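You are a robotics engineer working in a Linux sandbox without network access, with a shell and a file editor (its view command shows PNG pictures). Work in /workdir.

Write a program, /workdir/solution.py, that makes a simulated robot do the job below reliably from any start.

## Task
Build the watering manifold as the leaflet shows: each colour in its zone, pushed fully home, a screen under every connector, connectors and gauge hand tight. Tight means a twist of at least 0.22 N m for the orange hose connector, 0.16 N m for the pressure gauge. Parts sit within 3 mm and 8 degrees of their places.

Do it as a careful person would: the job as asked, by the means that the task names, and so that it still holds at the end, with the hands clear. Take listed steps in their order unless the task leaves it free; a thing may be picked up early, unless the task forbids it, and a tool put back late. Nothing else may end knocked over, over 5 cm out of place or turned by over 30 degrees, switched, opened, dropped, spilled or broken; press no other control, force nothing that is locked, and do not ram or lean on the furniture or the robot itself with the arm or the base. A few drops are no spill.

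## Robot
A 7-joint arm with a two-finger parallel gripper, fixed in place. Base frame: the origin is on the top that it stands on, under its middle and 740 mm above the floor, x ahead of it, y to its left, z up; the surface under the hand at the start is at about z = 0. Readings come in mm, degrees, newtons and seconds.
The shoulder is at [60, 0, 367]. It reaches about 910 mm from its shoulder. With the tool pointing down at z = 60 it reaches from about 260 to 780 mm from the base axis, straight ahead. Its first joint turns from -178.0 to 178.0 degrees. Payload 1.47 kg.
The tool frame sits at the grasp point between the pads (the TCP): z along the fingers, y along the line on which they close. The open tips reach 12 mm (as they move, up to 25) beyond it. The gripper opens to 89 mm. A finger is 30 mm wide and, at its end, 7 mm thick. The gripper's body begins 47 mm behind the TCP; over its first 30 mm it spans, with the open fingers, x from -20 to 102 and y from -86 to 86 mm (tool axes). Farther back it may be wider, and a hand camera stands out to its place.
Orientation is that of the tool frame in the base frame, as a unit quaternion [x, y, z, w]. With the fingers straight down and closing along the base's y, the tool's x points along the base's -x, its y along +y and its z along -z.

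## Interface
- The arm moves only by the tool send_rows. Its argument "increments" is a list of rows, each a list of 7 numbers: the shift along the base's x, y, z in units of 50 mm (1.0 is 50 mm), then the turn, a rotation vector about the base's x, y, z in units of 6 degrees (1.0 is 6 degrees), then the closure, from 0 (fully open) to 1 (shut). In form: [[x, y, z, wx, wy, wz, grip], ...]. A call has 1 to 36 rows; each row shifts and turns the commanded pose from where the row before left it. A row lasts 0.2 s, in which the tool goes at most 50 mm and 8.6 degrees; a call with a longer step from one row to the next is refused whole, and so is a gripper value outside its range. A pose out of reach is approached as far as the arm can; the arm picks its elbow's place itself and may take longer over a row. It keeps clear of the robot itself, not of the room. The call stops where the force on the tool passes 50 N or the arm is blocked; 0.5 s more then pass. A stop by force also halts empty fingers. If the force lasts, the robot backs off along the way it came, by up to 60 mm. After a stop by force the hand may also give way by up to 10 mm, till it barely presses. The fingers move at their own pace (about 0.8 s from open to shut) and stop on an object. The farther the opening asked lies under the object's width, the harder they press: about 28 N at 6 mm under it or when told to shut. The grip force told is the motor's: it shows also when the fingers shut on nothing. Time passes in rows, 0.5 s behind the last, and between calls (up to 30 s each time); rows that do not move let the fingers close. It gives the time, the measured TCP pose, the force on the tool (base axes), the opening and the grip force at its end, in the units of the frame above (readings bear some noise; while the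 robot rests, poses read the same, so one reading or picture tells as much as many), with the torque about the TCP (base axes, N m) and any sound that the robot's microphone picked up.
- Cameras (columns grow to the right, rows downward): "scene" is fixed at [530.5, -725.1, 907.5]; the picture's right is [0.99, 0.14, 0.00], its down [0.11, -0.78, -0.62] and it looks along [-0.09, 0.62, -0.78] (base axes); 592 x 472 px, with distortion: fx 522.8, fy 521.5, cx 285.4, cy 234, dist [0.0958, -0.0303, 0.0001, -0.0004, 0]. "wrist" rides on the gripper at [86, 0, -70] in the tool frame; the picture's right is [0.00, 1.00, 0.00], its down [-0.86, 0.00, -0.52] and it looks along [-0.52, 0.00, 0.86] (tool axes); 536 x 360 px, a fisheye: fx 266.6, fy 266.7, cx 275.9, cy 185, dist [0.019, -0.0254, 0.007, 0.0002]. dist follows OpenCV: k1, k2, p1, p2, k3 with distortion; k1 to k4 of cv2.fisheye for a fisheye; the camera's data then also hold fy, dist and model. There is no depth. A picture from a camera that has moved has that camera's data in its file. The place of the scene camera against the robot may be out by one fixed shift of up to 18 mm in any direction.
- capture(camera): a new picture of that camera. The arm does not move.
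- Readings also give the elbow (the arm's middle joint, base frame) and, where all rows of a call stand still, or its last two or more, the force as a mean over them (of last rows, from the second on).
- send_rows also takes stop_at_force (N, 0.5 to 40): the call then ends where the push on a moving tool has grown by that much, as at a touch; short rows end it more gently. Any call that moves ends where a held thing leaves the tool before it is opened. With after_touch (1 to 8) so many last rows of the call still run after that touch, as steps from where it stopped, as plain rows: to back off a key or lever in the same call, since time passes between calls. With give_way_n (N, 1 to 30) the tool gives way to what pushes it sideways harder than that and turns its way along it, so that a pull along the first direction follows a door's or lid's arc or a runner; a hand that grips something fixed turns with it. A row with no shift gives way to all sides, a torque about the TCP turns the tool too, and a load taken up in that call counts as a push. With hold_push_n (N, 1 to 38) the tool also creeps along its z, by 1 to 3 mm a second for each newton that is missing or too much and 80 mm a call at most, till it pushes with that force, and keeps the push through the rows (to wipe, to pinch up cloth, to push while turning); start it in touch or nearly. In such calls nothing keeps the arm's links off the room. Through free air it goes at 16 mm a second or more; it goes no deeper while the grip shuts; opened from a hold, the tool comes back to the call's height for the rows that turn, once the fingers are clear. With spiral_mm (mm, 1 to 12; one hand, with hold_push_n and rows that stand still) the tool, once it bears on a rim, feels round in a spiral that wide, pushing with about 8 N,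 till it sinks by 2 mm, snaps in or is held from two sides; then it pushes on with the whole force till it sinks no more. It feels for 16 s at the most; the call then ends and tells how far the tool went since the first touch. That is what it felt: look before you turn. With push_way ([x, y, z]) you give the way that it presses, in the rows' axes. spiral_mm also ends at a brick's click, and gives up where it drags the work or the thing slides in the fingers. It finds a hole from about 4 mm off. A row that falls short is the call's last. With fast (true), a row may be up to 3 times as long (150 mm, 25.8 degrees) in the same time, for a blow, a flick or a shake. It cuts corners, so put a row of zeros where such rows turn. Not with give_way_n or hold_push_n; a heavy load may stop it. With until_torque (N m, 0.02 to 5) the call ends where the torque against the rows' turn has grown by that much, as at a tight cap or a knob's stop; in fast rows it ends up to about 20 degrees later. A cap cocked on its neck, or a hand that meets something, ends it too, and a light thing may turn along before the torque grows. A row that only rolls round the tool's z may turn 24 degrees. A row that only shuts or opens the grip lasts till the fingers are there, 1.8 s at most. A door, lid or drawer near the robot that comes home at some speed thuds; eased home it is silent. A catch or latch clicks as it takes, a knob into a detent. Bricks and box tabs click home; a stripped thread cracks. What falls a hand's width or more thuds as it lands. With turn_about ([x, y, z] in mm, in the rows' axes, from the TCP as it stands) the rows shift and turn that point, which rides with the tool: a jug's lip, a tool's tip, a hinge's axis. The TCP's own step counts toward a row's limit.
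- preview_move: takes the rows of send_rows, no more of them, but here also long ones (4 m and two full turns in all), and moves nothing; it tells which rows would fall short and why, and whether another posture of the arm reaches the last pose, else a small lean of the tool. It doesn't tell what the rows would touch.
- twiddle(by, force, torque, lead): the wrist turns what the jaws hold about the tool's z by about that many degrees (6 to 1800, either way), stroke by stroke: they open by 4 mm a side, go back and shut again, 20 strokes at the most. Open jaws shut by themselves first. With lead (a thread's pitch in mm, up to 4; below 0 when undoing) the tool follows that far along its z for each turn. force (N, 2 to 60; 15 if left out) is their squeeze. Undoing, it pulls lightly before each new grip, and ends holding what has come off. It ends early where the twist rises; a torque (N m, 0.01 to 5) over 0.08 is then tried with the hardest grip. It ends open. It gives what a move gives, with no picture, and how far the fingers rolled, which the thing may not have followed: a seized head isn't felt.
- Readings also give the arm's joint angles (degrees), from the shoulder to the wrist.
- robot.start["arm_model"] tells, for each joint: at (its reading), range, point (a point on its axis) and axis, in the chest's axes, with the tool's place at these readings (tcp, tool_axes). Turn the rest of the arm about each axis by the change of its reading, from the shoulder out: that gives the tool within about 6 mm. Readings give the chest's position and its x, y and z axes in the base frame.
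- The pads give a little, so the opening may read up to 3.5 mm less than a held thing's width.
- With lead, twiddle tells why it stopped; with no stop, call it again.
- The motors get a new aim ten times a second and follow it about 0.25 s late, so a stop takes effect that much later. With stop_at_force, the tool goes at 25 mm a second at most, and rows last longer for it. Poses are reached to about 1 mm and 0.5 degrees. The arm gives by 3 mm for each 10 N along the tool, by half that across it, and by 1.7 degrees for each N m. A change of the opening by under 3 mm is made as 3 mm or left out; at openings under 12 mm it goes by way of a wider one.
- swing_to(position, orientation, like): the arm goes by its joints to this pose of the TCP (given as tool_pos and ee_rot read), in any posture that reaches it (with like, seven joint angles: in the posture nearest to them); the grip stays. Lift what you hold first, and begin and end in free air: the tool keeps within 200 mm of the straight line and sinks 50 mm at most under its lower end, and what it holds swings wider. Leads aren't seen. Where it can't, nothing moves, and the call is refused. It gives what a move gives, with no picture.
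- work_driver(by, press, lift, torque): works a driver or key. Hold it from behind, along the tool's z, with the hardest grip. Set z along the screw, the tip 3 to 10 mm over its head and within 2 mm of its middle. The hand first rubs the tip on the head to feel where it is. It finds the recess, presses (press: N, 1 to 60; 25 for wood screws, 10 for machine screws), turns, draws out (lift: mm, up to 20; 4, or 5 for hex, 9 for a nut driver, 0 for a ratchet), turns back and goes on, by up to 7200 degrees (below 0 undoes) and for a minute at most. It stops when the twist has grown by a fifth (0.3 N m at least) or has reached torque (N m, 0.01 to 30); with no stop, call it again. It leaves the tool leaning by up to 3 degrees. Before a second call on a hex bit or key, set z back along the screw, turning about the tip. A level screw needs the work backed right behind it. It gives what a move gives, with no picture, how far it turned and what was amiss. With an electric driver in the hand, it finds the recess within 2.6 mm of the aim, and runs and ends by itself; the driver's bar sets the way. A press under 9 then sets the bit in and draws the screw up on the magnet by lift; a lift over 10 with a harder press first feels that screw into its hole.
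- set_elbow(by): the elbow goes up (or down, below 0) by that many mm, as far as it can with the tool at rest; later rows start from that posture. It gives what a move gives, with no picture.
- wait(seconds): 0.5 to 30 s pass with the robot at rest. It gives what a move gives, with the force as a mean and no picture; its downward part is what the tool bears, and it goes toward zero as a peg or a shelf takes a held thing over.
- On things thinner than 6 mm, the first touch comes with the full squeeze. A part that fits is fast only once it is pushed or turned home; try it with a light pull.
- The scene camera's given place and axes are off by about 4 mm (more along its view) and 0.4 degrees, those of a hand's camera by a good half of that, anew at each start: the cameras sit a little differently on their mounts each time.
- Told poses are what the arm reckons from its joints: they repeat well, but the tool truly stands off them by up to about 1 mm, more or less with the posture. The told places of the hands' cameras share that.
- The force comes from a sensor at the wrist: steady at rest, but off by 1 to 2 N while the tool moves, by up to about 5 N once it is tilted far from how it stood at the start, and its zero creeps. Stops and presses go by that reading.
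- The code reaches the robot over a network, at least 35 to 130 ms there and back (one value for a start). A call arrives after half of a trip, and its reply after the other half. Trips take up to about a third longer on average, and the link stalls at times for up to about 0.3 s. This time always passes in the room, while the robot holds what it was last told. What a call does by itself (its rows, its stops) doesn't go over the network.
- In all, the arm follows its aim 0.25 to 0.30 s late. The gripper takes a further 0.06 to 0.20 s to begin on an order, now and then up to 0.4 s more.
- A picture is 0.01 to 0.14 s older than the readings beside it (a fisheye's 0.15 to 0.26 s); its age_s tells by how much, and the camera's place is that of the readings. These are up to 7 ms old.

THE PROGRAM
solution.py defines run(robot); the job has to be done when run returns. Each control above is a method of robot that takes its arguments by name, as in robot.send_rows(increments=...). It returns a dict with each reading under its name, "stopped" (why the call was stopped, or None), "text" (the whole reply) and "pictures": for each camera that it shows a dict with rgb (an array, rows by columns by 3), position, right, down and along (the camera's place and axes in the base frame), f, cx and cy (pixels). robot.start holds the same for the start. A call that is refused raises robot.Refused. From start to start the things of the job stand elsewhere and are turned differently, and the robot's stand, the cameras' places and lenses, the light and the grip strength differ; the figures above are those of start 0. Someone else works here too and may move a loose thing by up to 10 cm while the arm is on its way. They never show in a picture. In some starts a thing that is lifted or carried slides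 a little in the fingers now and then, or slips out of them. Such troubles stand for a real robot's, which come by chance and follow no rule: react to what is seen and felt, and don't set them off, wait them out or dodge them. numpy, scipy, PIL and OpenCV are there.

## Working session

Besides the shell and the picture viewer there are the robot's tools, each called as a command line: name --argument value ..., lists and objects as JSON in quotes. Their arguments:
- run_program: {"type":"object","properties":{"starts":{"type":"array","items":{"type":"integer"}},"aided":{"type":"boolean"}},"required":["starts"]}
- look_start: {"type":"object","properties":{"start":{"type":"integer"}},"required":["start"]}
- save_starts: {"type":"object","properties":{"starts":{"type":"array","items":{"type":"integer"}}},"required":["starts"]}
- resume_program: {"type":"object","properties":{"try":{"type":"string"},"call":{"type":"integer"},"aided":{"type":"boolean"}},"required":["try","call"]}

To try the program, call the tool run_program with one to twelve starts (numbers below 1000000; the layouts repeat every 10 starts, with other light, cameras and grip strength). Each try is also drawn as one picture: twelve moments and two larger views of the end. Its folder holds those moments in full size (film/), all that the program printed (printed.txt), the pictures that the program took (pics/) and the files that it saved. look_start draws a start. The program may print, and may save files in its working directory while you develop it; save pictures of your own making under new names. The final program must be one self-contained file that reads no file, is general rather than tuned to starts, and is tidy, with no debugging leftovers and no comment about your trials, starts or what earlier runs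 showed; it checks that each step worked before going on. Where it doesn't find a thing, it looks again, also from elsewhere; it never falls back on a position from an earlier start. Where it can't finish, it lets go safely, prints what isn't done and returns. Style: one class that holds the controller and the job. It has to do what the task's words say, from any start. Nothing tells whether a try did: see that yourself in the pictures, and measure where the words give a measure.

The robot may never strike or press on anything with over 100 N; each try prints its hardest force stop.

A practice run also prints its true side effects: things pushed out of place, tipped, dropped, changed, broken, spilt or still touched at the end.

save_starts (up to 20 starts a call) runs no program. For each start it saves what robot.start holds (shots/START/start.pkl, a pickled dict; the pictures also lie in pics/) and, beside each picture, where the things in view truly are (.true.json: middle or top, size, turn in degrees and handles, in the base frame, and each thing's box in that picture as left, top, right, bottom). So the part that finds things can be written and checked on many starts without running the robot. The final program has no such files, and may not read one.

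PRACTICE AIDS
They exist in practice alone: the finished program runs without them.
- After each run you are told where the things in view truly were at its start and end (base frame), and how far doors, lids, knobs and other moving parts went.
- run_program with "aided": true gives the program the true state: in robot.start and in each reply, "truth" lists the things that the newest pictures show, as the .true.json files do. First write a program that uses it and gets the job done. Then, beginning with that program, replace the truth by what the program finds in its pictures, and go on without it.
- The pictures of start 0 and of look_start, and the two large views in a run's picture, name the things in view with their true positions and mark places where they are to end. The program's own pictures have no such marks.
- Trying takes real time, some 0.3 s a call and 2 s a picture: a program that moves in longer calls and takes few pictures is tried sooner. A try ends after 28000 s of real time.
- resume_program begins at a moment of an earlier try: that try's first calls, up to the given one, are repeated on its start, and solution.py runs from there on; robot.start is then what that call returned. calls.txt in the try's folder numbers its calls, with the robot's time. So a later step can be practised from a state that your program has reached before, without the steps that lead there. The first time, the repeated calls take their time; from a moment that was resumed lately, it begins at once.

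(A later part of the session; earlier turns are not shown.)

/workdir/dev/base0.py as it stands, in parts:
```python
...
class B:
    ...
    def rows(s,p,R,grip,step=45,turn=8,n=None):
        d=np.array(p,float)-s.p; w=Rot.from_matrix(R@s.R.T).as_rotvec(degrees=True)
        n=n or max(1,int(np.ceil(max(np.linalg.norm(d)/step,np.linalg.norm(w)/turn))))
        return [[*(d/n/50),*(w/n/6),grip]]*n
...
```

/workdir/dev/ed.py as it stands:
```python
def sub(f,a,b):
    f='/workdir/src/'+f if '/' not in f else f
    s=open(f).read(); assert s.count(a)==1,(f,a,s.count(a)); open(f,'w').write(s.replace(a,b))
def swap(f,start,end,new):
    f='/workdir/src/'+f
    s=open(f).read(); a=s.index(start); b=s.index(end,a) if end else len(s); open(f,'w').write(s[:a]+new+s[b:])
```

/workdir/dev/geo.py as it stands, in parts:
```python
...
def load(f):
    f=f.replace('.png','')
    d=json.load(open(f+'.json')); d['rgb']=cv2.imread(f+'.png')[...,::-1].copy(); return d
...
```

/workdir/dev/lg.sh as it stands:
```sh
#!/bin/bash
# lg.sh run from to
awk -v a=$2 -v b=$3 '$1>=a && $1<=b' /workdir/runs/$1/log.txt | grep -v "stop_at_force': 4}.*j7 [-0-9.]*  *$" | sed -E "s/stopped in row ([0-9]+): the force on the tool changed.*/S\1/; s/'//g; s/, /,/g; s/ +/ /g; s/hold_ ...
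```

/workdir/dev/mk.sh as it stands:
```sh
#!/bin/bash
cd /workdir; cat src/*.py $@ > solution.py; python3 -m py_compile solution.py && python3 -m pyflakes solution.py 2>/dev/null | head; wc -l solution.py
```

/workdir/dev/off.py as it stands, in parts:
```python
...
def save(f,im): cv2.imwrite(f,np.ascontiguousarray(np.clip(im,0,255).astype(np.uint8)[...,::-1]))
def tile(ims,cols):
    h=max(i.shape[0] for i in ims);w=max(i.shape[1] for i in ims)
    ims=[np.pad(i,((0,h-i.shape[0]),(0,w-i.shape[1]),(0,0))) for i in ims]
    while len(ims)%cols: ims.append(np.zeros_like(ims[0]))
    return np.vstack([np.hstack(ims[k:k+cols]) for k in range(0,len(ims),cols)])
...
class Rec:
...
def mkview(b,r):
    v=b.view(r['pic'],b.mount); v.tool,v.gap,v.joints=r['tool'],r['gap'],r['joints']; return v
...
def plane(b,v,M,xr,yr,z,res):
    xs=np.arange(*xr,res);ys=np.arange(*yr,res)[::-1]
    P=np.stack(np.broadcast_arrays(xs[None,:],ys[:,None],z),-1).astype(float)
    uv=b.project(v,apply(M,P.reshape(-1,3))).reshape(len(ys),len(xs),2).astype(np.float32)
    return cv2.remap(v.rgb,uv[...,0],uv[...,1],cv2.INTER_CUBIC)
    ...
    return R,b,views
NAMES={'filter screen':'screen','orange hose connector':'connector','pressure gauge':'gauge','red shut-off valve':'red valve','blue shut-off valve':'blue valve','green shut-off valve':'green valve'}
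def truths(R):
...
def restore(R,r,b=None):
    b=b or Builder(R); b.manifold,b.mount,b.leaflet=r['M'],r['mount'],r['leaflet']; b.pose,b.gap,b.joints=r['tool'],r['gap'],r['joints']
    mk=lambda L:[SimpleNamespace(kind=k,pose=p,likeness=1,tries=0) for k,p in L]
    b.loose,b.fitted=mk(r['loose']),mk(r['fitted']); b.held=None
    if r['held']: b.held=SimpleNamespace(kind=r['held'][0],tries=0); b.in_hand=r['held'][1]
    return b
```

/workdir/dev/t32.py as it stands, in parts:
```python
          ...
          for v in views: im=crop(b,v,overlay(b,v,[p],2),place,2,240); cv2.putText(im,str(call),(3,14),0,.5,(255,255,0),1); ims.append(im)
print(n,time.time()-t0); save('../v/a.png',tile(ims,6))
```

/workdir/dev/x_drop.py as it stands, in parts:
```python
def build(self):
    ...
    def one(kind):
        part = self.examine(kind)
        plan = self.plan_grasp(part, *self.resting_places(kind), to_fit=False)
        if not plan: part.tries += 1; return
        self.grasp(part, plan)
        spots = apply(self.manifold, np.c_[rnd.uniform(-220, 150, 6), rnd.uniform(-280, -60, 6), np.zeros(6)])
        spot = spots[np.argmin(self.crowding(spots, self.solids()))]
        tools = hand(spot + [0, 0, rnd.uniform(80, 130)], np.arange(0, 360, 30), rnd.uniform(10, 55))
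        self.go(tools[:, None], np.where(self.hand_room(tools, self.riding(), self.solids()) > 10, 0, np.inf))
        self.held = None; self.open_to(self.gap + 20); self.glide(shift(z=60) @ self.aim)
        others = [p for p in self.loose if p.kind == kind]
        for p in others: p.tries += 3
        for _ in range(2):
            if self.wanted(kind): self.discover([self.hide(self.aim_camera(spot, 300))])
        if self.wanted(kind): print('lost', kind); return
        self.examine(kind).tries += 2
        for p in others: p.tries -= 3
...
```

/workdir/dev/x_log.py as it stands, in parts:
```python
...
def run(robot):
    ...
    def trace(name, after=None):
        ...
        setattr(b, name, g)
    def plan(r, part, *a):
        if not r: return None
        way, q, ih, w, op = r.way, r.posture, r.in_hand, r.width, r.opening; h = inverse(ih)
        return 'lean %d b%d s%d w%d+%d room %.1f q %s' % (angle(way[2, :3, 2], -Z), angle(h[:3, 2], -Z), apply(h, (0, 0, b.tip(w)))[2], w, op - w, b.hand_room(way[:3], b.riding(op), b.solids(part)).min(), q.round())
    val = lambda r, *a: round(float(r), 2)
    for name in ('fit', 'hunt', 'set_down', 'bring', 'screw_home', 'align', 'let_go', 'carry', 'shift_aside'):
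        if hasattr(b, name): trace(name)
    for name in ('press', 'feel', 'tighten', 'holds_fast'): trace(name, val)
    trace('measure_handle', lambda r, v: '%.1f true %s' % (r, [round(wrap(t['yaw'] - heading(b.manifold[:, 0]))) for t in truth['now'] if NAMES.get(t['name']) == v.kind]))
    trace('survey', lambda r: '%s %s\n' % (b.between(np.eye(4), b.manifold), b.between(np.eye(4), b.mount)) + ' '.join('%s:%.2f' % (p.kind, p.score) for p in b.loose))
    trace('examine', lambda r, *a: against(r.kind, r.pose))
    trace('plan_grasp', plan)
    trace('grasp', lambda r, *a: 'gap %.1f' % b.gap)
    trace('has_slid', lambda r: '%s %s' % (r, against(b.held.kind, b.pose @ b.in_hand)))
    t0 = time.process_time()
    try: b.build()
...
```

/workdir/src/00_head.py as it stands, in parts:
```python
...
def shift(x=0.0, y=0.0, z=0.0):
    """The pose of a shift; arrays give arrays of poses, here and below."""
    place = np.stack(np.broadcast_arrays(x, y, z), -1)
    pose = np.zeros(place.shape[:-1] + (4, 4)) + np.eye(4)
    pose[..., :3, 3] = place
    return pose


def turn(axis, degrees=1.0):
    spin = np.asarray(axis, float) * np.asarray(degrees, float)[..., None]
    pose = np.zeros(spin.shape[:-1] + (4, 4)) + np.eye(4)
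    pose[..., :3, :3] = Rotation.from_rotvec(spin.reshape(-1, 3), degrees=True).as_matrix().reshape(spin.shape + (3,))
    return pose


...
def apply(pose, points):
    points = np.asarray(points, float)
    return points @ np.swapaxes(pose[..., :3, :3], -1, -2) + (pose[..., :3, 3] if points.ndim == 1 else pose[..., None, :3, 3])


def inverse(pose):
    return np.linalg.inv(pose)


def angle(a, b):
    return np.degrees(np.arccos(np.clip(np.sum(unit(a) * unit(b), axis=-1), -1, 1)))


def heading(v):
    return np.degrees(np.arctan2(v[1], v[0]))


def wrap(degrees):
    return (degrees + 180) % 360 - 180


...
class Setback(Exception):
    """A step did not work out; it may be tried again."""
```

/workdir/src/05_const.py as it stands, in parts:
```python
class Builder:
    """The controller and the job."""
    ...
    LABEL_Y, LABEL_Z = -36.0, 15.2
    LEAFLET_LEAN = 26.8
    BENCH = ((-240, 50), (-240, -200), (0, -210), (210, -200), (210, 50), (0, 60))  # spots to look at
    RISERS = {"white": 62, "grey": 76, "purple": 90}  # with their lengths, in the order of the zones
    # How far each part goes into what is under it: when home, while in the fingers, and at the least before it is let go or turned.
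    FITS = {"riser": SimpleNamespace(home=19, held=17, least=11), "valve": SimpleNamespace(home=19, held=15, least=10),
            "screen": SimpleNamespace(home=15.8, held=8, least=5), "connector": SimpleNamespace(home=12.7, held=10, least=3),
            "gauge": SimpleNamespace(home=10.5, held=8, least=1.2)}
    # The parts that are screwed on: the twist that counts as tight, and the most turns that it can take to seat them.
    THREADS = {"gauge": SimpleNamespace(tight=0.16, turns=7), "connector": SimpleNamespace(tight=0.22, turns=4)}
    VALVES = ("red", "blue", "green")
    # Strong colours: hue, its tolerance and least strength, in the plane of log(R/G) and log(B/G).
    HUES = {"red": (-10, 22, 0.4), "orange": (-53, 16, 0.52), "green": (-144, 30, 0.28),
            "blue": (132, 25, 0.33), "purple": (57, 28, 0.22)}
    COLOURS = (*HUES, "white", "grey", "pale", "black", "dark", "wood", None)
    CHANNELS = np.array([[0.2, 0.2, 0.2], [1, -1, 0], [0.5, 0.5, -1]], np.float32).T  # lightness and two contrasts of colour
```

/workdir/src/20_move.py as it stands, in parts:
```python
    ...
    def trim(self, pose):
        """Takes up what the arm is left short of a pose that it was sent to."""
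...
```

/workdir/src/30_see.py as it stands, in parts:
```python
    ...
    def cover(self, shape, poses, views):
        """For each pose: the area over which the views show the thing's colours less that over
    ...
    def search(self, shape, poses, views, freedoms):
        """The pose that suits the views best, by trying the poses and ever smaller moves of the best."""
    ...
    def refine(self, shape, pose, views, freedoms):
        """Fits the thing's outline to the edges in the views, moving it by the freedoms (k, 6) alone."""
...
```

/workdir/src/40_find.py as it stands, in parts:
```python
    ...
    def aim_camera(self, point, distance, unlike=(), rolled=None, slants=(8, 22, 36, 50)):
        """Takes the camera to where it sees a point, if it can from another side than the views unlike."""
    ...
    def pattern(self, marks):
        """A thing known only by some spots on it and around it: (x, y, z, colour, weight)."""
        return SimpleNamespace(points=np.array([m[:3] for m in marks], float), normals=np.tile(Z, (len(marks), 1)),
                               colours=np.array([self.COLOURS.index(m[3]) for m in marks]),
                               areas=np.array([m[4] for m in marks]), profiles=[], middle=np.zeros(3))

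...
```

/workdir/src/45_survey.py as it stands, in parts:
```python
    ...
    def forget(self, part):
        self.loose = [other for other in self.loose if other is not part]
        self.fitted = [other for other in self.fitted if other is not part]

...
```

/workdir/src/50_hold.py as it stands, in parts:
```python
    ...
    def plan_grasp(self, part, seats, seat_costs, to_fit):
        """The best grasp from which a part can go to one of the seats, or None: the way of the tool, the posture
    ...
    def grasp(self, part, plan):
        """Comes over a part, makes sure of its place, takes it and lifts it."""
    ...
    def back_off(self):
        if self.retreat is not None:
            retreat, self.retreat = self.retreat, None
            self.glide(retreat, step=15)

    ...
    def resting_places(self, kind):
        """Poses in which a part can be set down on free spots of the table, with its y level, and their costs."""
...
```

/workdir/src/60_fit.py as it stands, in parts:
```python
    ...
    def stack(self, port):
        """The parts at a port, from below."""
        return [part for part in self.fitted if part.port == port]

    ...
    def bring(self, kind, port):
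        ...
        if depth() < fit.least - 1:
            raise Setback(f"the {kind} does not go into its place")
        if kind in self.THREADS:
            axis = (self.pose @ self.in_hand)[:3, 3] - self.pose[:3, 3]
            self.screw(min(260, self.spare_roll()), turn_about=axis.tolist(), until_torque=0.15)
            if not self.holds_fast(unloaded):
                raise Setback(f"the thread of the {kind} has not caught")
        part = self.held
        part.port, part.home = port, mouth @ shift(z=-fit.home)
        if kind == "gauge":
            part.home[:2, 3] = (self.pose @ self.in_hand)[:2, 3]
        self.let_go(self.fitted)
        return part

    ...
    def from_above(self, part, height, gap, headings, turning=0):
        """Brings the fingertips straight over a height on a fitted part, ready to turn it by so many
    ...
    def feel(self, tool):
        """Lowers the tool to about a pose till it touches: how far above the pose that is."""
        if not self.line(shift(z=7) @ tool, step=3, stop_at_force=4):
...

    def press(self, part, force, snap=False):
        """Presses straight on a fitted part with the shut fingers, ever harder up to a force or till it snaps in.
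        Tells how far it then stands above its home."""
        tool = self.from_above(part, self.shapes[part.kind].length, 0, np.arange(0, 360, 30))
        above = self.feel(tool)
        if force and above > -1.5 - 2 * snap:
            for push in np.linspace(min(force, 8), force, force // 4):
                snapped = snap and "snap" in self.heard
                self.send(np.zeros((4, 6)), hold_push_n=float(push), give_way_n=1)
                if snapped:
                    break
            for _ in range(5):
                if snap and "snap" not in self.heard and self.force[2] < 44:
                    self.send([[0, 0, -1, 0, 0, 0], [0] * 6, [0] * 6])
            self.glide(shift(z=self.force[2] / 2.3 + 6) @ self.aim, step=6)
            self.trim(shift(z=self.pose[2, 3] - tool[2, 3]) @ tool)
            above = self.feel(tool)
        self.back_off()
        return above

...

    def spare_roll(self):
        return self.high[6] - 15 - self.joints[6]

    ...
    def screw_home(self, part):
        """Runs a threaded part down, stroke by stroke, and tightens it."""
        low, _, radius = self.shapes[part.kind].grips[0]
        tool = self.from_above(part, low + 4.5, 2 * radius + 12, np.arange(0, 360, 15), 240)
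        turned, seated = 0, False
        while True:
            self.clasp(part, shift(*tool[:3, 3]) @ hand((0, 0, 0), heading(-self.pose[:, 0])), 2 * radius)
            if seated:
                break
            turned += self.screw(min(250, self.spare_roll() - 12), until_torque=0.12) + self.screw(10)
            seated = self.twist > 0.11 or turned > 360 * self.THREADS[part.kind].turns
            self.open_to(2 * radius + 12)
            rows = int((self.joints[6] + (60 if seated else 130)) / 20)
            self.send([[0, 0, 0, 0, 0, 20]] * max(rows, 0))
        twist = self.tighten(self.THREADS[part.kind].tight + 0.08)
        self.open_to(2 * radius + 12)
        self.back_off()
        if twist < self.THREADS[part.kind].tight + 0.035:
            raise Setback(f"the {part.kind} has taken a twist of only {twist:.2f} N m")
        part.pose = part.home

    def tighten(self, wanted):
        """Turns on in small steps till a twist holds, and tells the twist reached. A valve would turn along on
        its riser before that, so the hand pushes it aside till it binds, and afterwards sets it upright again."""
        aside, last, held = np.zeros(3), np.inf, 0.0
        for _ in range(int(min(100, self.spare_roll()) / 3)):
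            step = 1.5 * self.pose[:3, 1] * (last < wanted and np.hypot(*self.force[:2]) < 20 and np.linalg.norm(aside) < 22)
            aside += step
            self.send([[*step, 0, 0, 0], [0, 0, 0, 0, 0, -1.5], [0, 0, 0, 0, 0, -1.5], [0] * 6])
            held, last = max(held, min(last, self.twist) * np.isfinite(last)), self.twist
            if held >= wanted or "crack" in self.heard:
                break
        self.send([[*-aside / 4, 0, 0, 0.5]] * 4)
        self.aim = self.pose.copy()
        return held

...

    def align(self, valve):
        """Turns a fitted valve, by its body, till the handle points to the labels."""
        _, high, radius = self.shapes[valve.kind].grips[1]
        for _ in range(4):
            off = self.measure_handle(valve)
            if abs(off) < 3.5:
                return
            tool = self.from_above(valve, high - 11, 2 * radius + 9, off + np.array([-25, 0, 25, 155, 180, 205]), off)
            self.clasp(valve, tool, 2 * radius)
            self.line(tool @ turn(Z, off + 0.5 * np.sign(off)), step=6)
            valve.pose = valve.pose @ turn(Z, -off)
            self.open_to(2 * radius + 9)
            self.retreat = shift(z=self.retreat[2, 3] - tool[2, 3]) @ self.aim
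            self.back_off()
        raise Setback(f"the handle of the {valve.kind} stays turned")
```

```bash
cd /workdir/dev; export OMP_NUM_THREADS=1 OPENBLAS_NUM_THREADS=1; cat > t34.py <<'EOF'
from off import *
import re
cases=[]
for d in sorted(glob.glob('/workdir/runs/04[6]_*')+glob.glob('/workdir/runs/039_*')):
    if not os.path.exists(d+'/rec.pkl'): continue
    L=open(d+'/log.txt').read().split('\n'); R=Rec(d+'/rec.pkl')
    for i,l in enumerate(L):
        m=re.search(r'measure_handle (\w+) valve',l)
        if m:
            for l2 in L[i+1:i+6]:
                m2=re.match(r' *(\d+) .*-> (\S+) true \[(-?\d+)\]',l2)
                if m2:
                    r=[r for r in R.rec if r['call']==int(m2[1])]
                    if r: cases.append((d.split('/')[-1],m[1],float(m2[2]),int(m2[3]),dict(r[0],truth=None)))
                    break
    start=R.start
pickle.dump((start,cases),open('/workdir/v/handles.pkl','wb')); print(len(cases))
EOF
python3 t34.py; cat > t35.py <<'EOF'
from off import *
start,cases=pickle.load(open('/workdir/v/handles.pkl','rb'))
R=SimpleNamespace(start=start); b=Builder(R); ims=[]
for run,c,old,true,r in cases[::4]:
    restore(R,r,b); v=mkview(b,r); port=b.VALVES.index(c)
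    valve=[p for p in b.fitted if p.kind==c+' valve'][0]
    home=b.manifold@shift(b.PORTS[port],0,apply(inverse(b.manifold),valve.pose[:3,3])[2])@turn(Z,-90)
    im=plane(b,v,home@turn(Z,true),(14,42),(-14,14),50.4,0.2)
    im[70,::25]=255; im[::25,30]=255; ims.append(im)
save('../v/a.png',tile(ims,10))
EOF
python3 t35.py
```

```text
80
```

View /workdir/v/a.png

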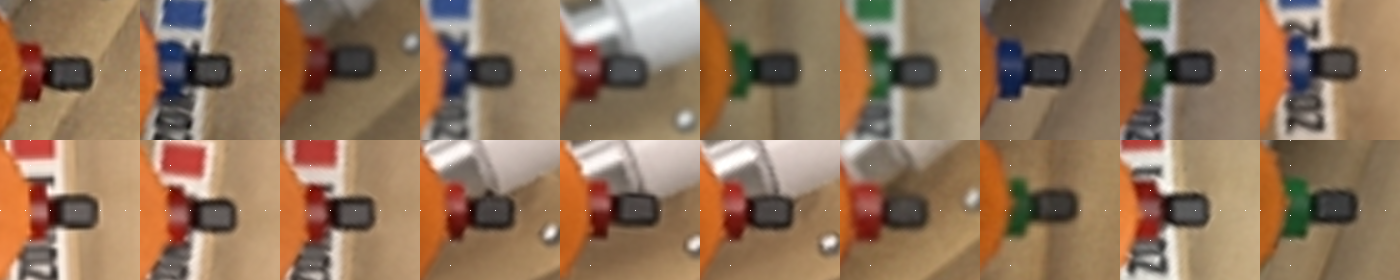

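```bash
cd /workdir/dev; export OMP_NUM_THREADS=1 OPENBLAS_NUM_THREADS=1; cat > t36.py <<'EOF'
from off import *
start,cases=pickle.load(open('/workdir/v/handles.pkl','rb'))
R=SimpleNamespace(start=start); b=Builder(R); E=[]
for run,c,old,true,r in cases:
    restore(R,r,b); v=mkview(b,r); port=b.VALVES.index(c)
    valve=[p for p in b.fitted if p.kind==c+' valve'][0]
    z=apply(inverse(b.manifold),valve.pose[:3,3])[2]
    home=b.manifold@shift(b.PORTS[port],0,z)@turn(Z,-90)
    top=home@shift(z=65.8-12.7); sh=b.shapes['connector']
    fit=b.refine(sh,top,[v],np.eye(6)[:2]*2); lean=(fit-top)[:3,3]
    marks=[(r_,t,50.4,'black',1) for r_ in (26,28,30,32) for t in (-2.5,0,2.5)]+[(r_,t,50.4,'dark',1) for r_ in (26,28,30,32) for t in (-2.5,0,2.5)]+[(21.5,t,50.4,c,2) for t in (-4,-2,0,2,4)]+[(r_,t,50.4,'black',-1) for r_ in (28,30,32) for t in (-5,-6.5,5,6.5)]
    out=[]
    for k in (0,0.6,1):
        angles=np.arange(-180,180,0.5)
        s=b.cover(b.pattern(marks),shift(*k*lean)@home@turn(Z,angles),[v])[0]
        w=np.maximum(0,s-0.75*s.max()); a=np.degrees(np.angle((w*np.exp(1j*np.radians(angles))).sum()))
        out.append(wrap(a-true))
    second=s[np.abs(wrap(angles-a))>20].max()
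    E.append(out+[s.max(),second,*lean[:2],wrap(old-true)])
E=np.array(E); print(E[:,:3].mean(0),E[:,:3].std(0),np.abs(E[:,:3]).max(0)); print(E[:,3].min(),E[:,4].max(),(E[:,3]-E[:,4]).min()); print(np.sort(np.hypot(E[:,5],E[:,6]))[::-4].round(1))
EOF
python3 t36.py
```

```text
[-0.19  0.12  0.37] [1.55 0.66 1.38] [4.29 1.77 4.06]
24.633689491212802 13.423526212320532 20.12017987831703
[3.3 2.7 2.4 2.2 2.1 2.  1.9 1.8 1.7 1.6 1.6 1.5 1.5 1.4 1.4 1.3 1.2 1.1 0.9 0.4]
```

```bash
cd /workdir/dev; cat > /tmp/e.py <<'EOF'
from ed import *
f='../src/60_fit.py'
swap(f,'    def press(self','    def spare_roll','''    def press(self, part, force):
        """Presses on a fitted part with the shut fingers, step by step harder up to a force or till it snaps in.
        Tells how far it then stands above its home."""
        tool = self.from_above(part, self.shapes[part.kind].length, 0, np.arange(0, 360, 30))
        above = self.feel(tool)
        if force and above > -3.5:
            unloaded, pushed = self.force, np.zeros(3)
            for _ in range(30):
                load = self.force - unloaded
                if load[2] > (15 if "snap" in self.heard else force):
                    break
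                aside = 0.4 * (tool - self.pose)[:2, 3] + 0.12 * load[:2]  # the arm gives sideways under a load
                step = np.r_[np.clip(aside, -1, 1), -1.5 if load[2] < 10 else -0.8]
                pushed += step
                self.send([[*step, 0, 0, 0], [0] * 6, [0] * 6])
            self.send([[*-pushed / 4, 0, 0, 0]] * 4 + [[0, 0, 3, 0, 0, 0]])
            self.trim(shift(z=self.pose[2, 3] - tool[2, 3]) @ tool)
            above = self.feel(tool)
        self.back_off()
        return above

    def push_home(self, part):
        """Pushes a riser or a valve till it snaps in; feels whether a screen lies on its seat. What is not home is
        taken out again. Both ends of a riser look alike, but it snaps in one way up only."""
        snaps = part.kind != "screen"
        above = self.press(part, 41 * snaps)
        if above < (-3.5 if snaps else -1.3):
            self.forget(part)
            raise Setback(f"the {part.kind} is not in its place")
        part.pose = shift(z=above) @ part.home @ turn(Z, heading((inverse(part.home) @ part.pose)[:, 0]))
        if "snap" in self.heard if snaps else above < 1.5:
            return
        if "riser" in part.kind and above < 4:
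            self.tops[part.kind] = -Z
        plan = self.plan_grasp(part, *self.resting_places(part.kind), to_fit=False)
        if plan:
            self.grasp(part, plan)
        raise Setback(f"the {part.kind} has not gone home")

''')
sub(f,'''        twist = self.tighten(self.THREADS[part.kind].tight + 0.08)
''','''        part.tries += 1
        twist = self.tighten(thread.tight + 0.09, thread.aside and thread.aside + 3 * min(part.tries - 1, 2))
''')
sub(f,'''        low, _, radius = self.shapes[part.kind].grips[0]
        tool =''','''        thread, (low, _, radius) = self.THREADS[part.kind], self.shapes[part.kind].grips[0]
        tool =''')
sub(f,'turned > 360 * self.THREADS[part.kind].turns','turned > 360 * thread.turns')
sub(f,'if twist < self.THREADS[part.kind].tight + 0.035:','if twist < thread.tight + 0.04:')
sub(f,'''        part.port, part.home = port, mouth @ shift(z=-fit.home)''','''        part.port, part.home, part.tries = port, mouth @ shift(z=-fit.home), 0''')
swap(f,'    def tighten(self','    def align(self','''    def tighten(self, wanted, aside):
        """Turns on in small steps till a twist holds, and tells the twist reached. A valve would turn along on its
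        riser before that, so the hand first pushes it aside till it binds, and afterwards sets it upright again."""
        unloaded, step, steps, idle = self.force, 2 * self.pose[:3, 1], 0, self.twist
        while steps < 10 and np.hypot(*(self.force - unloaded)[:2]) < aside:
            self.send([[*step, 0, 0, 0], [0] * 6, [0] * 6])
            steps += 1
        idle, last, held = (idle + self.twist) / 2, 0.0, 0.0
        for _ in range(14):
            self.send([[0, 0, 0, 0, 0, -1.25]] * 2 + [[0] * 6] * 2)
            held, last = max(held, min(last, self.twist - idle)), self.twist - idle
            if held >= wanted or "crack" in self.heard:
                break
        self.send([[*-steps * step / 4, 0, 0, 0.5]] * 4)
        self.aim = self.pose.copy()
        return held

    def measure_handle(self, valve):
        """By how many degrees a fitted valve's handle is turned from its place, anticlockwise. It is seen from
        straight above, beside the connector, whose middle shows how the two lean."""
        connector, level = self.stack(valve.port)[-1], 50.4
        views = [self.aim_camera(apply(valve.home, level * Z), 190, slants=(0,))]
        lean = (self.refine(self.shapes[connector.kind], connector.home, views, 2 * np.eye(6)[:2]) - connector.home)[:3, 3]
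        marks = [(x, y, level, colour, 1) for x in (26, 28, 30, 32) for y in (-2.5, 0, 2.5) for colour in ("black", "dark")]
        marks += [(x, y, level, "black", -1) for x in (28, 30, 32) for y in (-6.5, -5, 5, 6.5)]
        marks += [(21.5, y, level, self.VALVES[valve.port], 2) for y in range(-4, 5, 2)]
        turns = np.arange(-180, 180, 0.5)
        shown = self.cover(self.pattern(marks), shift(*0.6 * lean) @ valve.home @ turn(Z, turns), views)[0]
        if shown.max() < 14:
            raise Setback(f"the handle of the {valve.kind} is not to be seen")
        off = heading(np.maximum(0, shown - 0.75 * shown.max()) @ turn(Z, turns)[:, :2, 0])
        valve.pose = shift(z=valve.pose[2, 3] - valve.home[2, 3]) @ valve.home @ turn(Z, off)
        return off

''')
sub('../src/05_const.py','''    # The parts that are screwed on: the twist that counts as tight, and the most turns that it can take to seat them.
    THREADS = {"gauge": SimpleNamespace(tight=0.16, turns=7), "connector": SimpleNamespace(tight=0.22, turns=4)}''','''    # The parts that are screwed on: the twist that counts as tight, the most turns that it can take to seat them,
    # and the push aside that keeps what is under them from turning along.
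    THREADS = {"gauge": SimpleNamespace(tight=0.16, turns=7, aside=0),
               "connector": SimpleNamespace(tight=0.22, turns=4, aside=17)}''')
sub('x_log.py',"    for name in ('press', 'feel', 'tighten', 'holds_fast'): trace(name, val)","""    for name in ('press', 'feel', 'holds_fast'): trace(name, val)
    def rel():
        if not robot.start.get('truth'): return ''
        T = [t for t in robot.capture(camera='wrist').get('truth') or [] if np.linalg.norm(np.array(t['centre'][:2]) - b.pose[:2, 3]) < 25 and t['centre'][2] > 60]
        d = {t['name'].split()[-1][0]: t['yaw'] for t in T}
        return (d['v'] - d['c']) % 360 if 'v' in d and 'c' in d else None
    tighten = b.tighten
    def tight(*a):
        r0 = rel(); c0 = calls[0]; r = tighten(*a); L('tighten', a, '-> %.2f' % r, 'calls', calls[0] - c0, 'rel', r0, rel()); return r
    b.tighten = tight
    send = b.send
    def logged(rows, **k):
        r = send(rows, **k)
        if not k and len(rows) in (3, 4) and np.any(rows[0]) and not np.any(rows[-1]): L(':', np.array(rows[0]), b.reply['tool_pos'], 'F', b.force, 'Tz', b.twist)
        return r
    b.send = logged""")
EOF
python3 /tmp/e.py 2>&1 || (cp /tmp/e.py e_.py; python3 e_.py; rm e_.py); cd ..; dev/mk.sh dev/x_log.py
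```

```text
Traceback (most recent call last):
  File "/tmp/e.py", line 1, in <module>
    from ed import *
ModuleNotFoundError: No module named 'ed'
1623 solution.pyTraceback (most recent call last):
  File "/workdir/dev/e_.py", line 93, in <module>
    sub('x_log.py',"    for name in ('press', 'feel', 'tighten', 'holds_fast'): trace(name, val)","""    for name in ('press', 'feel', 'holds_fast'): trace(name, val)
    ~~~^^^^^^^^^^^^^^^^^^^^^^^^^^^^^^^^^^^^^^^^^^^^^^^^^^^^^^^^^^^^^^^^^^^^^^^^^^^^^^^^^^^^^^^^^^^^^^^^^^^^^^^^^^^^^^^^^^^^^^^^^^^^^^^^^^^^^^^^^^^^^^^^^^^^^^^^^^^^^^^
        def rel():
        ^^^^^^^^^^
    ...<12 lines>...
            return r
            ^^^^^^^^
        b.send = logged""")
        ^^^^^^^^^^^^^^^^^^^
  File "/workdir/dev/ed.py", line 3, in sub
    s=open(f).read(); assert s.count(a)==1,(f,a,s.count(a)); open(f,'w').write(s.replace(a,b))
      ~~~~^^^
FileNotFoundError: [Errno 2] No such file or directory: '/workdir/src/x_log.py'
```

```bash
cd /workdir/dev; cat ed.py; python3 - <<'EOF'
s=open('/tmp/e.py').read(); i=s.index("sub('x_log.py'")
exec("from ed import *\n"+s[i:].replace("sub('x_log.py'","sub('../dev/x_log.py'"))
EOF
cd ..; dev/mk.sh dev/x_log.py; grep -c "def measure_handle" solution.py
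```

```text
def sub(f,a,b):
    f='/workdir/src/'+f if '/' not in f else f
    s=open(f).read(); assert s.count(a)==1,(f,a,s.count(a)); open(f,'w').write(s.replace(a,b))
def swap(f,start,end,new):
    f='/workdir/src/'+f
    s=open(f).read(); a=s.index(start); b=s.index(end,a) if end else len(s); open(f,'w').write(s[:a]+new+s[b:])
1638 solution.py
1
```

run_program --starts '[16,18,15,11,12]' --aided true

```text
start 16: the program ran to its end; ended at 1877 s after 1127 calls; force stops 0; side effects: none; picture: runs/050_start16/film.png
truly, at the start (base frame, mm): filter screen middle [774.0, 96.0, 7.0], turned -157.0 degrees; filter screen middle [515.0, 378.0, 7.0], turned 61.0 degrees; filter screen middle [246.0, 334.0, 7.0], turned -55.0 degrees; white riser middle [409.0, 333.0, 11.0], turned -133.0 degrees; red shut-off valve middle [173.0, -63.0, 15.0], turned -176.0 degrees; orange hose connector middle [685.0, 149.0, 18.0], turned 75.0 degrees; grey riser middle [705.0, 225.0, 11.0], turned 91.0 degrees; blue shut-off valve middle [240.0, 156.0, 14.0], turned 16.0 degrees; orange hose connector middle [718.0, 16.0, 18.0], turned 7.0 degrees; purple riser middle [633.0, 335.0, 11.0], turned 54.0 degrees; green shut-off valve middle [252.0, 49.0, 14.0], turned -8.0 degrees; orange hose connector middle [320.0, 358.0, 18.0], turned 117.0 degrees; pressure gauge middle [403.0, 39.0, 20.0], turned 114.0 degrees; manifold leaflet middle [460.0, -112.0, 131.0], turned 179.0 degrees; plywood screen holder middle [460.0, 233.0, 11.0], turned 180.0 degrees
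truly, at the end (base frame, mm): white riser middle [580.0, 113.0, 82.0], turned 95.0 degrees; red shut-off valve middle [580.0, 120.0, 127.0], turned 178.0 degrees; orange hose connector middle [580.0, 113.0, 170.0], turned 18.0 degrees; grey riser middle [500.0, 113.0, 89.0], turned 85.0 degrees; blue shut-off valve middle [500.0, 120.0, 141.0], turned 180.0 degrees; orange hose connector middle [501.0, 113.0, 184.0], turned -130.0 degrees; purple riser middle [420.0, 113.0, 96.0], turned 82.0 degrees; green shut-off valve middle [420.0, 120.0, 155.0], turned 180.0 degrees; orange hose connector middle [420.0, 113.0, 198.0], turned -154.0 degrees; pressure gauge middle [340.0, 113.0, 81.0], turned 174.0 degrees; plywood screen holder middle [460.0, 233.0, 11.0], turned 180.0 degrees; manifold leaflet middle [460.0, -112.0, 131.0], turned 179.0 degrees
308 Setback: there is no way to take the red valve
763 Setback: the connector has taken a twist of only 0.24 N m
1127 The manifold is built.
calls 1127 clock 1876.7 cpu 110

start 18: the program ran to its end; ended at 1978 s after 1163 calls; force stops 0; side effects: none; picture: runs/050_start18/film.png
truly, at the start (base frame, mm): filter screen middle [347.0, -229.0, 9.0], turned -79.0 degrees; filter screen middle [119.0, -170.0, 9.0], turned 38.0 degrees; filter screen middle [431.0, 146.0, 9.0], turned 177.0 degrees; white riser middle [545.0, 34.0, 13.0], turned 171.0 degrees; red shut-off valve middle [195.0, -302.0, 16.0], turned -149.0 degrees; orange hose connector middle [361.0, 142.0, 20.0], turned 144.0 degrees; grey riser middle [437.0, -143.0, 13.0], turned 113.0 degrees; blue shut-off valve middle [214.0, 12.0, 16.0], turned -39.0 degrees; orange hose connector middle [691.0, -65.0, 20.0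], turned 76.0 degrees; purple riser middle [491.0, 106.0, 13.0], turned -69.0 degrees; green shut-off valve middle [252.0, -405.0, 16.0], turned -135.0 degrees; orange hose connector middle [278.0, 60.0, 20.0], turned 160.0 degrees; pressure gauge middle [403.0, 38.0, 22.0], turned 53.0 degrees; manifold leaflet middle [513.0, -287.0, 133.0], turned -135.0 degrees; plywood screen holder middle [267.0, -40.0, 13.0], turned -135.0 degrees; yellow stem plug middle [646.0, 68.0, 7.0], turned 45.0 degrees
truly, at the end (base frame, mm): white riser middle [436.0, -40.0, 84.0], turned 55.0 degrees; red shut-off valve middle [431.0, -36.0, 129.0], turned -135.0 degrees; orange hose connector middle [380.0, -97.0, 186.0], turned -106.0 degrees; grey riser middle [380.0, -97.0, 91.0], turned 95.0 degrees; blue shut-off valve middle [375.0, -92.0, 143.0], turned -134.0 degrees; orange hose connector middle [436.0, -40.0, 172.0], turned -68.0 degrees; purple riser middle [323.0, -154.0, 98.0], turned -120.0 degrees; green shut-off valve middle [319.0, -149.0, 157.0], turned -135.0 degrees; orange hose connector middle [324.0, -154.0, 200.0], turned -15.0 degrees; pressure gauge middle [267.0, -210.0, 83.0], turned 163.0 degrees; plywood screen holder middle [267.0, -40.0, 13.0], turned -135.0 degrees; manifold leaflet middle [513.0, -287.0, 133.0], turned -135.0 degrees
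305 Setback: the purple riser has not gone home
444 Setback: the arm cannot get there
943 Setback: the connector has taken a twist of only 0.26 N m
1163 The manifold is built.
calls 1163 clock 1978.4 cpu 102

start 15: the program ran to its end; ended at 1892 s after 1175 calls; force stops 0; side effects: none; picture: runs/050_start15/film.png
truly, at the start (base frame, mm): filter screen middle [420.0, 328.0, 7.0], turned 71.0 degrees; filter screen middle [794.0, -49.0, 7.0], turned 132.0 degrees; filter screen middle [785.0, 204.0, 7.0], turned 14.0 degrees; white riser middle [755.0, 52.0, 11.0], turned -154.0 degrees; red shut-off valve middle [506.0, -10.0, 17.0], turned 115.0 degrees; orange hose connector middle [718.0, 164.0, 18.0], turned -27.0 degrees; grey riser middle [644.0, 361.0, 11.0], turned 28.0 degrees; blue shut-off valve middle [413.0, -24.0, 14.0], turned 168.0 degrees; orange hose connector middle [687.0, 277.0, 18.0], turned 130.0 degrees; purple riser middle [523.0, 284.0, 11.0], turned -124.0 degrees; green shut-off valve middle [251.0, -21.0, 14.0], turned -60.0 degrees; orange hose connector middle [336.0, 139.0, 18.0], turned -102.0 degrees; pressure gauge middle [339.0, 332.0, 20.0], turned 106.0 degrees; unfolded red t-shirt middle [-68.0, 333.0, 26.0], its own corners (two of the hem, then the upper outer ends) [[-91.0, 388.0, 6.0], [-44.0, 363.0, 2.0], [-102.0, 324.0, 1.0], [78.0, 335.0, 7.0]], the middle of its top edge [-30.0, 294.0, 2.0], 20% lying open
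truly, at the end (base frame, mm): white riser middle [630.0, 63.0, 82.0], turned 108.0 degrees; red shut-off valve middle [630.0, 70.0, 127.0], turned -180.0 degrees; orange hose connector middle [551.0, 63.0, 184.0], turned -92.0 degrees; grey riser middle [550.0, 63.0, 89.0], turned 87.0 degrees; blue shut-off valve middle [550.0, 70.0, 141.0], turned 180.0 degrees; orange hose connector middle [470.0, 64.0, 198.0], turned -170.0 degrees; purple riser middle [470.0, 63.0, 96.0], turned 42.0 degrees; green shut-off valve middle [470.0, 70.0, 155.0], turned 180.0 degrees; orange hose connector middle [630.0, 63.0, 170.0], turned -161.0 degrees; pressure gauge middle [390.0, 63.0, 81.0], turned -178.0 degrees; plywood screen holder middle [510.0, 183.0, 11.0], turned 180.0 degrees; manifold leaflet middle [529.0, -169.0, 131.0], turned 180.0 degrees
336 Setback: the purple riser has not gone home
405 Setback: the red valve has been moved
502 Setback: the blue valve does not go into its place
1175 The manifold is built.
calls 1175 clock 1892.2 cpu 95

start 11: the program ran to its end; ended at 2026 s after 1239 calls; force stops 0; side effects: none; picture: runs/050_start11/film.png
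truly, at the start (base frame, mm): filter screen middle [387.0, 176.0, 9.0], turned -10.0 degrees; filter screen middle [298.0, 70.0, 9.0], turned 89.0 degrees; filter screen middle [448.0, 141.0, 9.0], turned 110.0 degrees; white riser middle [556.0, 33.0, 13.0], turned 35.0 degrees; red shut-off valve middle [648.0, -52.0, 16.0], turned 133.0 degrees; orange hose connector middle [296.0, -174.0, 20.0], turned -7.0 degrees; grey riser middle [395.0, 86.0, 13.0], turned 110.0 degrees; blue shut-off valve middle [726.0, -116.0, 16.0], turned -19.0 degrees; orange hose connector middle [226.0, -105.0, 20.0], turned -82.0 degrees; purple riser middle [340.0, -14.0, 13.0], turned 14.0 degrees; green shut-off valve middle [707.0, -273.0, 16.0], turned -47.0 degrees; orange hose connector middle [388.0, -226.0, 20.0], turned 88.0 degrees; pressure gauge middle [489.0, -349.0, 22.0], turned 63.0 degrees; white stem plug middle [353.0, 282.0, 7.0], turned 135.0 degrees; yellow stem plug middle [356.0, 222.0, 7.0], turned 135.0 degrees; blue stem plug middle [349.0, 342.0, 7.0], turned 135.0 degrees
truly, at the end (base frame, mm): white riser middle [465.0, 12.0, 84.0], turned -63.0 degrees; red shut-off valve middle [460.0, 7.0, 129.0], turned -45.0 degrees; orange hose connector middle [521.0, -45.0, 186.0], turned 144.0 degrees; grey riser middle [521.0, -45.0, 91.0], turned -67.0 degrees; blue shut-off valve middle [516.0, -49.0, 143.0], turned -45.0 degrees; orange hose connector middle [578.0, -101.0, 200.0], turned 24.0 degrees; purple riser middle [578.0, -101.0, 98.0], turned -119.0 degrees; green shut-off valve middle [573.0, -106.0, 157.0], turned -45.0 degrees; orange hose connector middle [465.0, 12.0, 172.0], turned -163.0 degrees; pressure gauge middle [634.0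, -158.0, 83.0], turned -74.0 degrees; plywood screen holder middle [465.0, -158.0, 13.0], turned -45.0 degrees; manifold leaflet middle [711.0, 89.0, 133.0], turned -45.0 degrees
226 Setback: the white riser has not gone home
364 Setback: the grey riser has not gone home
1155 Setback: the connector has taken a twist of only 0.20 N m
1239 The manifold is built.
calls 1239 clock 2026.2 cpu 95

start 12: the program ran to its end; ended at 2161 s after 1268 calls; force stops 1, the hardest at 50 N; side effects: none; picture: runs/050_start12/film.png
truly, at the start (base frame, mm): filter screen middle [570.0, 243.0, 7.0], turned 10.0 degrees; filter screen middle [363.0, 126.0, 7.0], turned -149.0 degrees; filter screen middle [407.0, -24.0, 7.0], turned -169.0 degrees; white riser middle [711.0, 258.0, 11.0], turned -162.0 degrees; red shut-off valve middle [218.0, 172.0, 14.0], turned 81.0 degrees; orange hose connector middle [460.0, -5.0, 18.0], turned -70.0 degrees; grey riser middle [587.0, 323.0, 11.0], turned -55.0 degrees; blue shut-off valve middle [346.0, -20.0, 14.0], turned 1.0 degrees; orange hose connector middle [675.0, 72.0, 18.0], turned 149.0 degrees; purple riser middle [618.0, -6.0, 11.0], turned 94.0 degrees; green shut-off valve middle [294.0, 366.0, 14.0], turned 180.0 degrees; orange hose connector middle [459.0, 296.0, 18.0], turned 144.0 degrees; pressure gauge middle [317.0, 270.0, 20.0], turned 60.0 degrees; plywood screen holder middle [460.0, 183.0, 11.0], turned 180.0 degrees
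truly, at the end (base frame, mm): white riser middle [580.0, 63.0, 82.0], turned 110.0 degrees; red shut-off valve middle [580.0, 70.0, 127.0], turned -180.0 degrees; orange hose connector middle [500.0, 63.0, 184.0], turned 20.0 degrees; grey riser middle [500.0, 63.0, 89.0], turned 75.0 degrees; blue shut-off valve middle [500.0, 70.0, 141.0], turned 178.0 degrees; orange hose connector middle [420.0, 63.0, 198.0], turned 26.0 degrees; purple riser middle [420.0, 63.0, 96.0], turned 55.0 degrees; green shut-off valve middle [420.0, 70.0, 155.0], turned -180.0 degrees; orange hose connector middle [581.0, 63.0, 170.0], turned 1.0 degrees; pressure gauge middle [340.0, 63.0, 81.0], turned 159.0 degrees; plywood screen holder middle [460.0, 183.0, 11.0], turned 180.0 degrees; manifold leaflet middle [460.0, -166.0, 131.0], turned 180.0 degrees
259 Setback: the grey riser has not gone home
393 Setback: the purple riser has not gone home
775 Setback: the fingers met something on their way to the connector
791 Setback: the fingers met something on their way to the connector
961 Setback: the fingers met something on their way to the connector
1268 The manifold is built.
calls 1268 clock 2160.7 cpu 105
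```

```bash
cd /workdir; grep -h "tighten (" runs/050*/log.txt | sed -E 's/ +/ /g' | cut -c1-100; grep -h "passed its limit" runs/050*/log.txt | cut -c1-200; for r in runs/050*; do grep -h "true \[" $r/log.txt | awk '{printf "%s/%s ", $4, $6}'; echo; done
```

```text
 136 264.4 tighten (0.25, 0) -> 0.26 calls 7 rel None None
 862 1416.4 tighten (0.31, 17) -> 0.29 calls 20 rel 112.0 118.0
1003 1653.1 tighten (0.31, 17) -> 0.31 calls 15 rel 167.0 172.0
1153 1905.9 tighten (0.31, 17) -> 0.20 calls 22 rel 282.0 290.0
1184 1947.2 tighten (0.31, 20) -> 0.31 calls 15 rel 290.0 291.0
 122 239.6 tighten (0.25, 0) -> 0.30 calls 3 rel None None
 893 1516.9 tighten (0.31, 17) -> 0.28 calls 21 rel 173.0 179.0
1061 1807.1 tighten (0.31, 17) -> 0.30 calls 21 rel 152.0 158.0
1216 2083.6 tighten (0.31, 17) -> 0.28 calls 21 rel 141.0 154.0
 123 233.7 tighten (0.25, 0) -> 0.30 calls 3 rel None None
 826 1321.8 tighten (0.31, 17) -> 0.26 calls 21 rel 335.0 342.0
 982 1581.9 tighten (0.31, 17) -> 0.29 calls 22 rel 265.0 271.0
1121 1818.6 tighten (0.31, 17) -> 0.31 calls 13 rel 345.0 350.0
 128 250.6 tighten (0.25, 0) -> 0.26 calls 3 rel None None
 761 1266.0 tighten (0.31, 17) -> 0.24 calls 21 rel 153.0 160.0
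 788 1303.0 tighten (0.31, 20) -> 0.31 calls 13 rel 159.0 161.0
 939 1559.3 tighten (0.31, 17) -> 0.29 calls 21 rel 302.0 310.0
1077 1803.0 tighten (0.31, 17) -> 0.31 calls 16 rel 328.0 334.0
 130 251.1 tighten (0.25, 0) -> 0.27 calls 3 rel None None
 793 1347.6 tighten (0.31, 17) -> 0.27 calls 20 rel 286.0 293.0
 941 1608.9 tighten (0.31, 17) -> 0.26 calls 20 rel 323.0 330.0
 977 1657.9 tighten (0.31, 20) -> 0.30 calls 21 rel 329.0 332.0
1115 1909.9 tighten (0.31, 17) -> 0.33 calls 13 rel 235.0 240.0
 506  865.4      . send {} [579.6, 62.3, 184.9] F [-1.3, -0.8, 3.0] T [0.11, 0.04, 0.01] gap 0.0 j7 4.8 snap stopped in row 3: the force on the tool passed its limit at 50 N (the 
-107.7/[-107] 0.5/[0] -119.1/[-120] 0.6/[0] -126.9/[-127] -0.2/[0] 
-79.0/[-79] 0.6/[0] -113.8/[-116] -1.3/[-2] -148.9/[-149] 0.6/[0] 
-141.1/[-141] 0.8/[0] -132.2/[-133] 0.1/[0] -114.6/[-115] 0.1/[0] 
104.2/[103] -1.8/[-2] -121.7/[-122] -0.4/[0] -149.8/[-150] -0.5/[0] 
151.8/[152] 0.1/[0] -49.8/[-50] 0.5/[1] -10.6/[-11] 0.2/[0] 
```

```bash
cd /workdir; dev/lg.sh 050_start11 1128 1190 150 | grep -v "sf: 5" | head -60
```

```text
1131 1877.6 : [ 0.9 -1.8 -0. 0. 0. 0. ] [578.3,-101.2,208.4] F [-0.9 0.1 1.1] Tz 0.02
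1132 1878.8 : [ 0.9 -1.8 -0. 0. 0. 0. ] [578.5,-101.5,208.4] F [-2.1 1.5 1.6] Tz 0.0
1133 1880.0 : [ 0.9 -1.8 -0. 0. 0. 0. ] [579.1,-101.3,208.2] F [-4.6 3. 3.4] Tz -0.08
1134 1881.2 : [ 0.9 -1.8 -0. 0. 0. 0. ] [579.2,-101.5,208.3] F [-5.4 4.9 3.7] Tz -0.08
1135 1882.4 : [ 0.9 -1.8 -0. 0. 0. 0. ] [579.8,-101.9,208.5] F [-7.3 7.4 4.9] Tz -0.04
1136 1883.7 : [ 0.9 -1.8 -0. 0. 0. 0. ] [580.0,-102.1,208.6] F [-8.3 8.7 5.5] Tz -0.03
1137 1884.8 : [ 0.9 -1.8 -0. 0. 0. 0. ] [580.6,-102.8,208.7] F [-11.2 11. 6.5] Tz 0.02
1138 1886.2 : [ 0. 0. 0. 0. 0. -1.2] [580.6,-102.9,208.7] F [-10.1 10. 7.8] Tz 0.19
1139 1887.6 : [ 0. 0. 0. 0. 0. -1.2] [580.6,-103.1,208.7] F [-10.2 10.1 5.5] Tz 0.24
1140 1889.0 : [ 0. 0. 0. 0. 0. -1.2] [580.4,-103.2,208.6] F [-12.9 10.8 7.1] Tz 0.25
1141 1890.4 : [ 0. 0. 0. 0. 0. -1.2] [580.3,-103.2,208.6] F [-12.7 10.9 7.5] Tz 0.26
1142 1891.8 : [ 0. 0. 0. 0. 0. -1.2] [580.5,-103.1,208.5] F [-11.8 10.6 6.7] Tz 0.22
1143 1893.3 : [ 0. 0. 0. 0. 0. -1.2] [580.6,-103.0,208.5] F [-10. 10.3 5.9] Tz 0.19
1144 1894.7 : [ 0. 0. 0. 0. 0. -1.2] [580.9,-103.0,208.4] F [-9.6 10.8 5.2] Tz 0.18
1145 1896.1 : [ 0. 0. 0. 0. 0. -1.2] [581.1,-103.1,208.4] F [-9.2 10.7 5.6] Tz 0.16
1146 1897.5 : [ 0. 0. 0. 0. 0. -1.2] [581.7,-103.1,208.4] F [-8.7 10.8 5.7] Tz 0.12
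1147 1898.9 : [ 0. 0. 0. 0. 0. -1.2] [581.9,-103.3,208.3] F [-7.5 10.4 5. ] Tz 0.11
1148 1900.3 : [ 0. 0. 0. 0. 0. -1.2] [582.2,-103.7,208.4] F [-6.9 10. 4.1] Tz 0.1
1149 1901.7 : [ 0. 0. 0. 0. 0. -1.2] [582.6,-104.0,208.4] F [-6.2 8.6 4.1] Tz 0.12
1150 1903.1 : [ 0. 0. 0. 0. 0. -1.2] [583.1,-104.3,208.3] F [-4.8 8.4 3.2] Tz 0.2
1151 1904.5 : [ 0. 0. 0. 0. 0. -1.2] [583.4,-104.5,208.3] F [-4.2 8.5 3. ] Tz 0.21
1153 1905.9 tighten (0.31,17) -> 0.20 calls 22 rel 282.0 290.0
1155 1910.7 !! Setback: the connector has taken a twist of only 0.20 N m
1155 1910.7 fit connector 2
1155 1910.7 screw_home connector
1161 1918.2 {hp: 5,ut: 0.12} [578.5,-99.4,208.0] F [1.0,-1.6,0.2] T [0.3,0.24,-0.13] gap 34.5 j7 -82.1 stopped in row 4: the torque grew by the amount
1162 1919.5 {hp: 5} [578.5,-99.8,208.1] F [0.0,-0.8,4.8] T [0.37,0.37,0.2] gap 34.5 j7 -73.4 
1169 1928.4 : [ 1.8 -0.9 -0. 0. 0. 0. ] [578.7,-100.6,208.1] F [-1.1 -0.3 0.7] Tz -0.01
1170 1929.6 : [ 1.8 -0.9 -0. 0. 0. 0. ] [579.5,-100.9,208.1] F [-5.2 0.9 3. ] Tz -0.03
1171 1930.8 : [ 1.8 -0.9 -0. 0. 0. 0. ] [580.0,-101.0,208.2] F [-7.6 1.4 4.1] Tz -0.02
1172 1932.0 : [ 1.8 -0.9 -0. 0. 0. 0. ] [580.3,-101.3,208.1] F [-10.9 2.8 5.4] Tz -0.04
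1173 1933.2 : [ 1.8 -0.9 -0. 0. 0. 0. ] [581.1,-101.2,208.2] F [-14.7 4.2 7.5] Tz -0.07
1174 1934.5 : [ 1.8 -0.9 -0. 0. 0. 0. ] [581.5,-101.3,208.3] F [-18.4 5.5 9.3] Tz -0.1
1175 1935.9 : [ 0. 0. 0. 0. 0. -1.2] [581.4,-101.7,208.3] F [-19.7 5.6 9.6] Tz 0.14
1176 1937.2 : [ 0. 0. 0. 0. 0. -1.2] [581.4,-102.1,208.2] F [-19.7 5. 9.4] Tz 0.15
1177 1938.7 : [ 0. 0. 0. 0. 0. -1.2] [581.4,-102.3,208.1] F [-19.6 4.7 9.3] Tz 0.15
1178 1940.1 : [ 0. 0. 0. 0. 0. -1.2] [581.6,-102.3,207.9] F [-18.8 4. 9. ] Tz 0.14
1179 1941.5 : [ 0. 0. 0. 0. 0. -1.2] [581.8,-102.4,207.9] F [-18.5 4.3 8.6] Tz 0.26
1180 1943.0 : [ 0. 0. 0. 0. 0. -1.2] [581.6,-102.3,207.7] F [-16.8 4.5 7.6] Tz 0.13
1181 1944.4 : [ 0. 0. 0. 0. 0. -1.2] [581.4,-102.4,207.5] F [-19.6 4. 9.6] Tz 0.37
1182 1945.8 : [ 0. 0. 0. 0. 0. -1.2] [581.5,-102.1,207.3] F [-16.3 3.8 5.8] Tz 0.27
1184 1947.2 tighten (0.31,20) -> 0.31 calls 15 rel 290.0 291.0
1186 1950.5 align green valve
1186 1950.5 measure_handle green valve
1190 1954.9 -> -126.9 true [-127]
```

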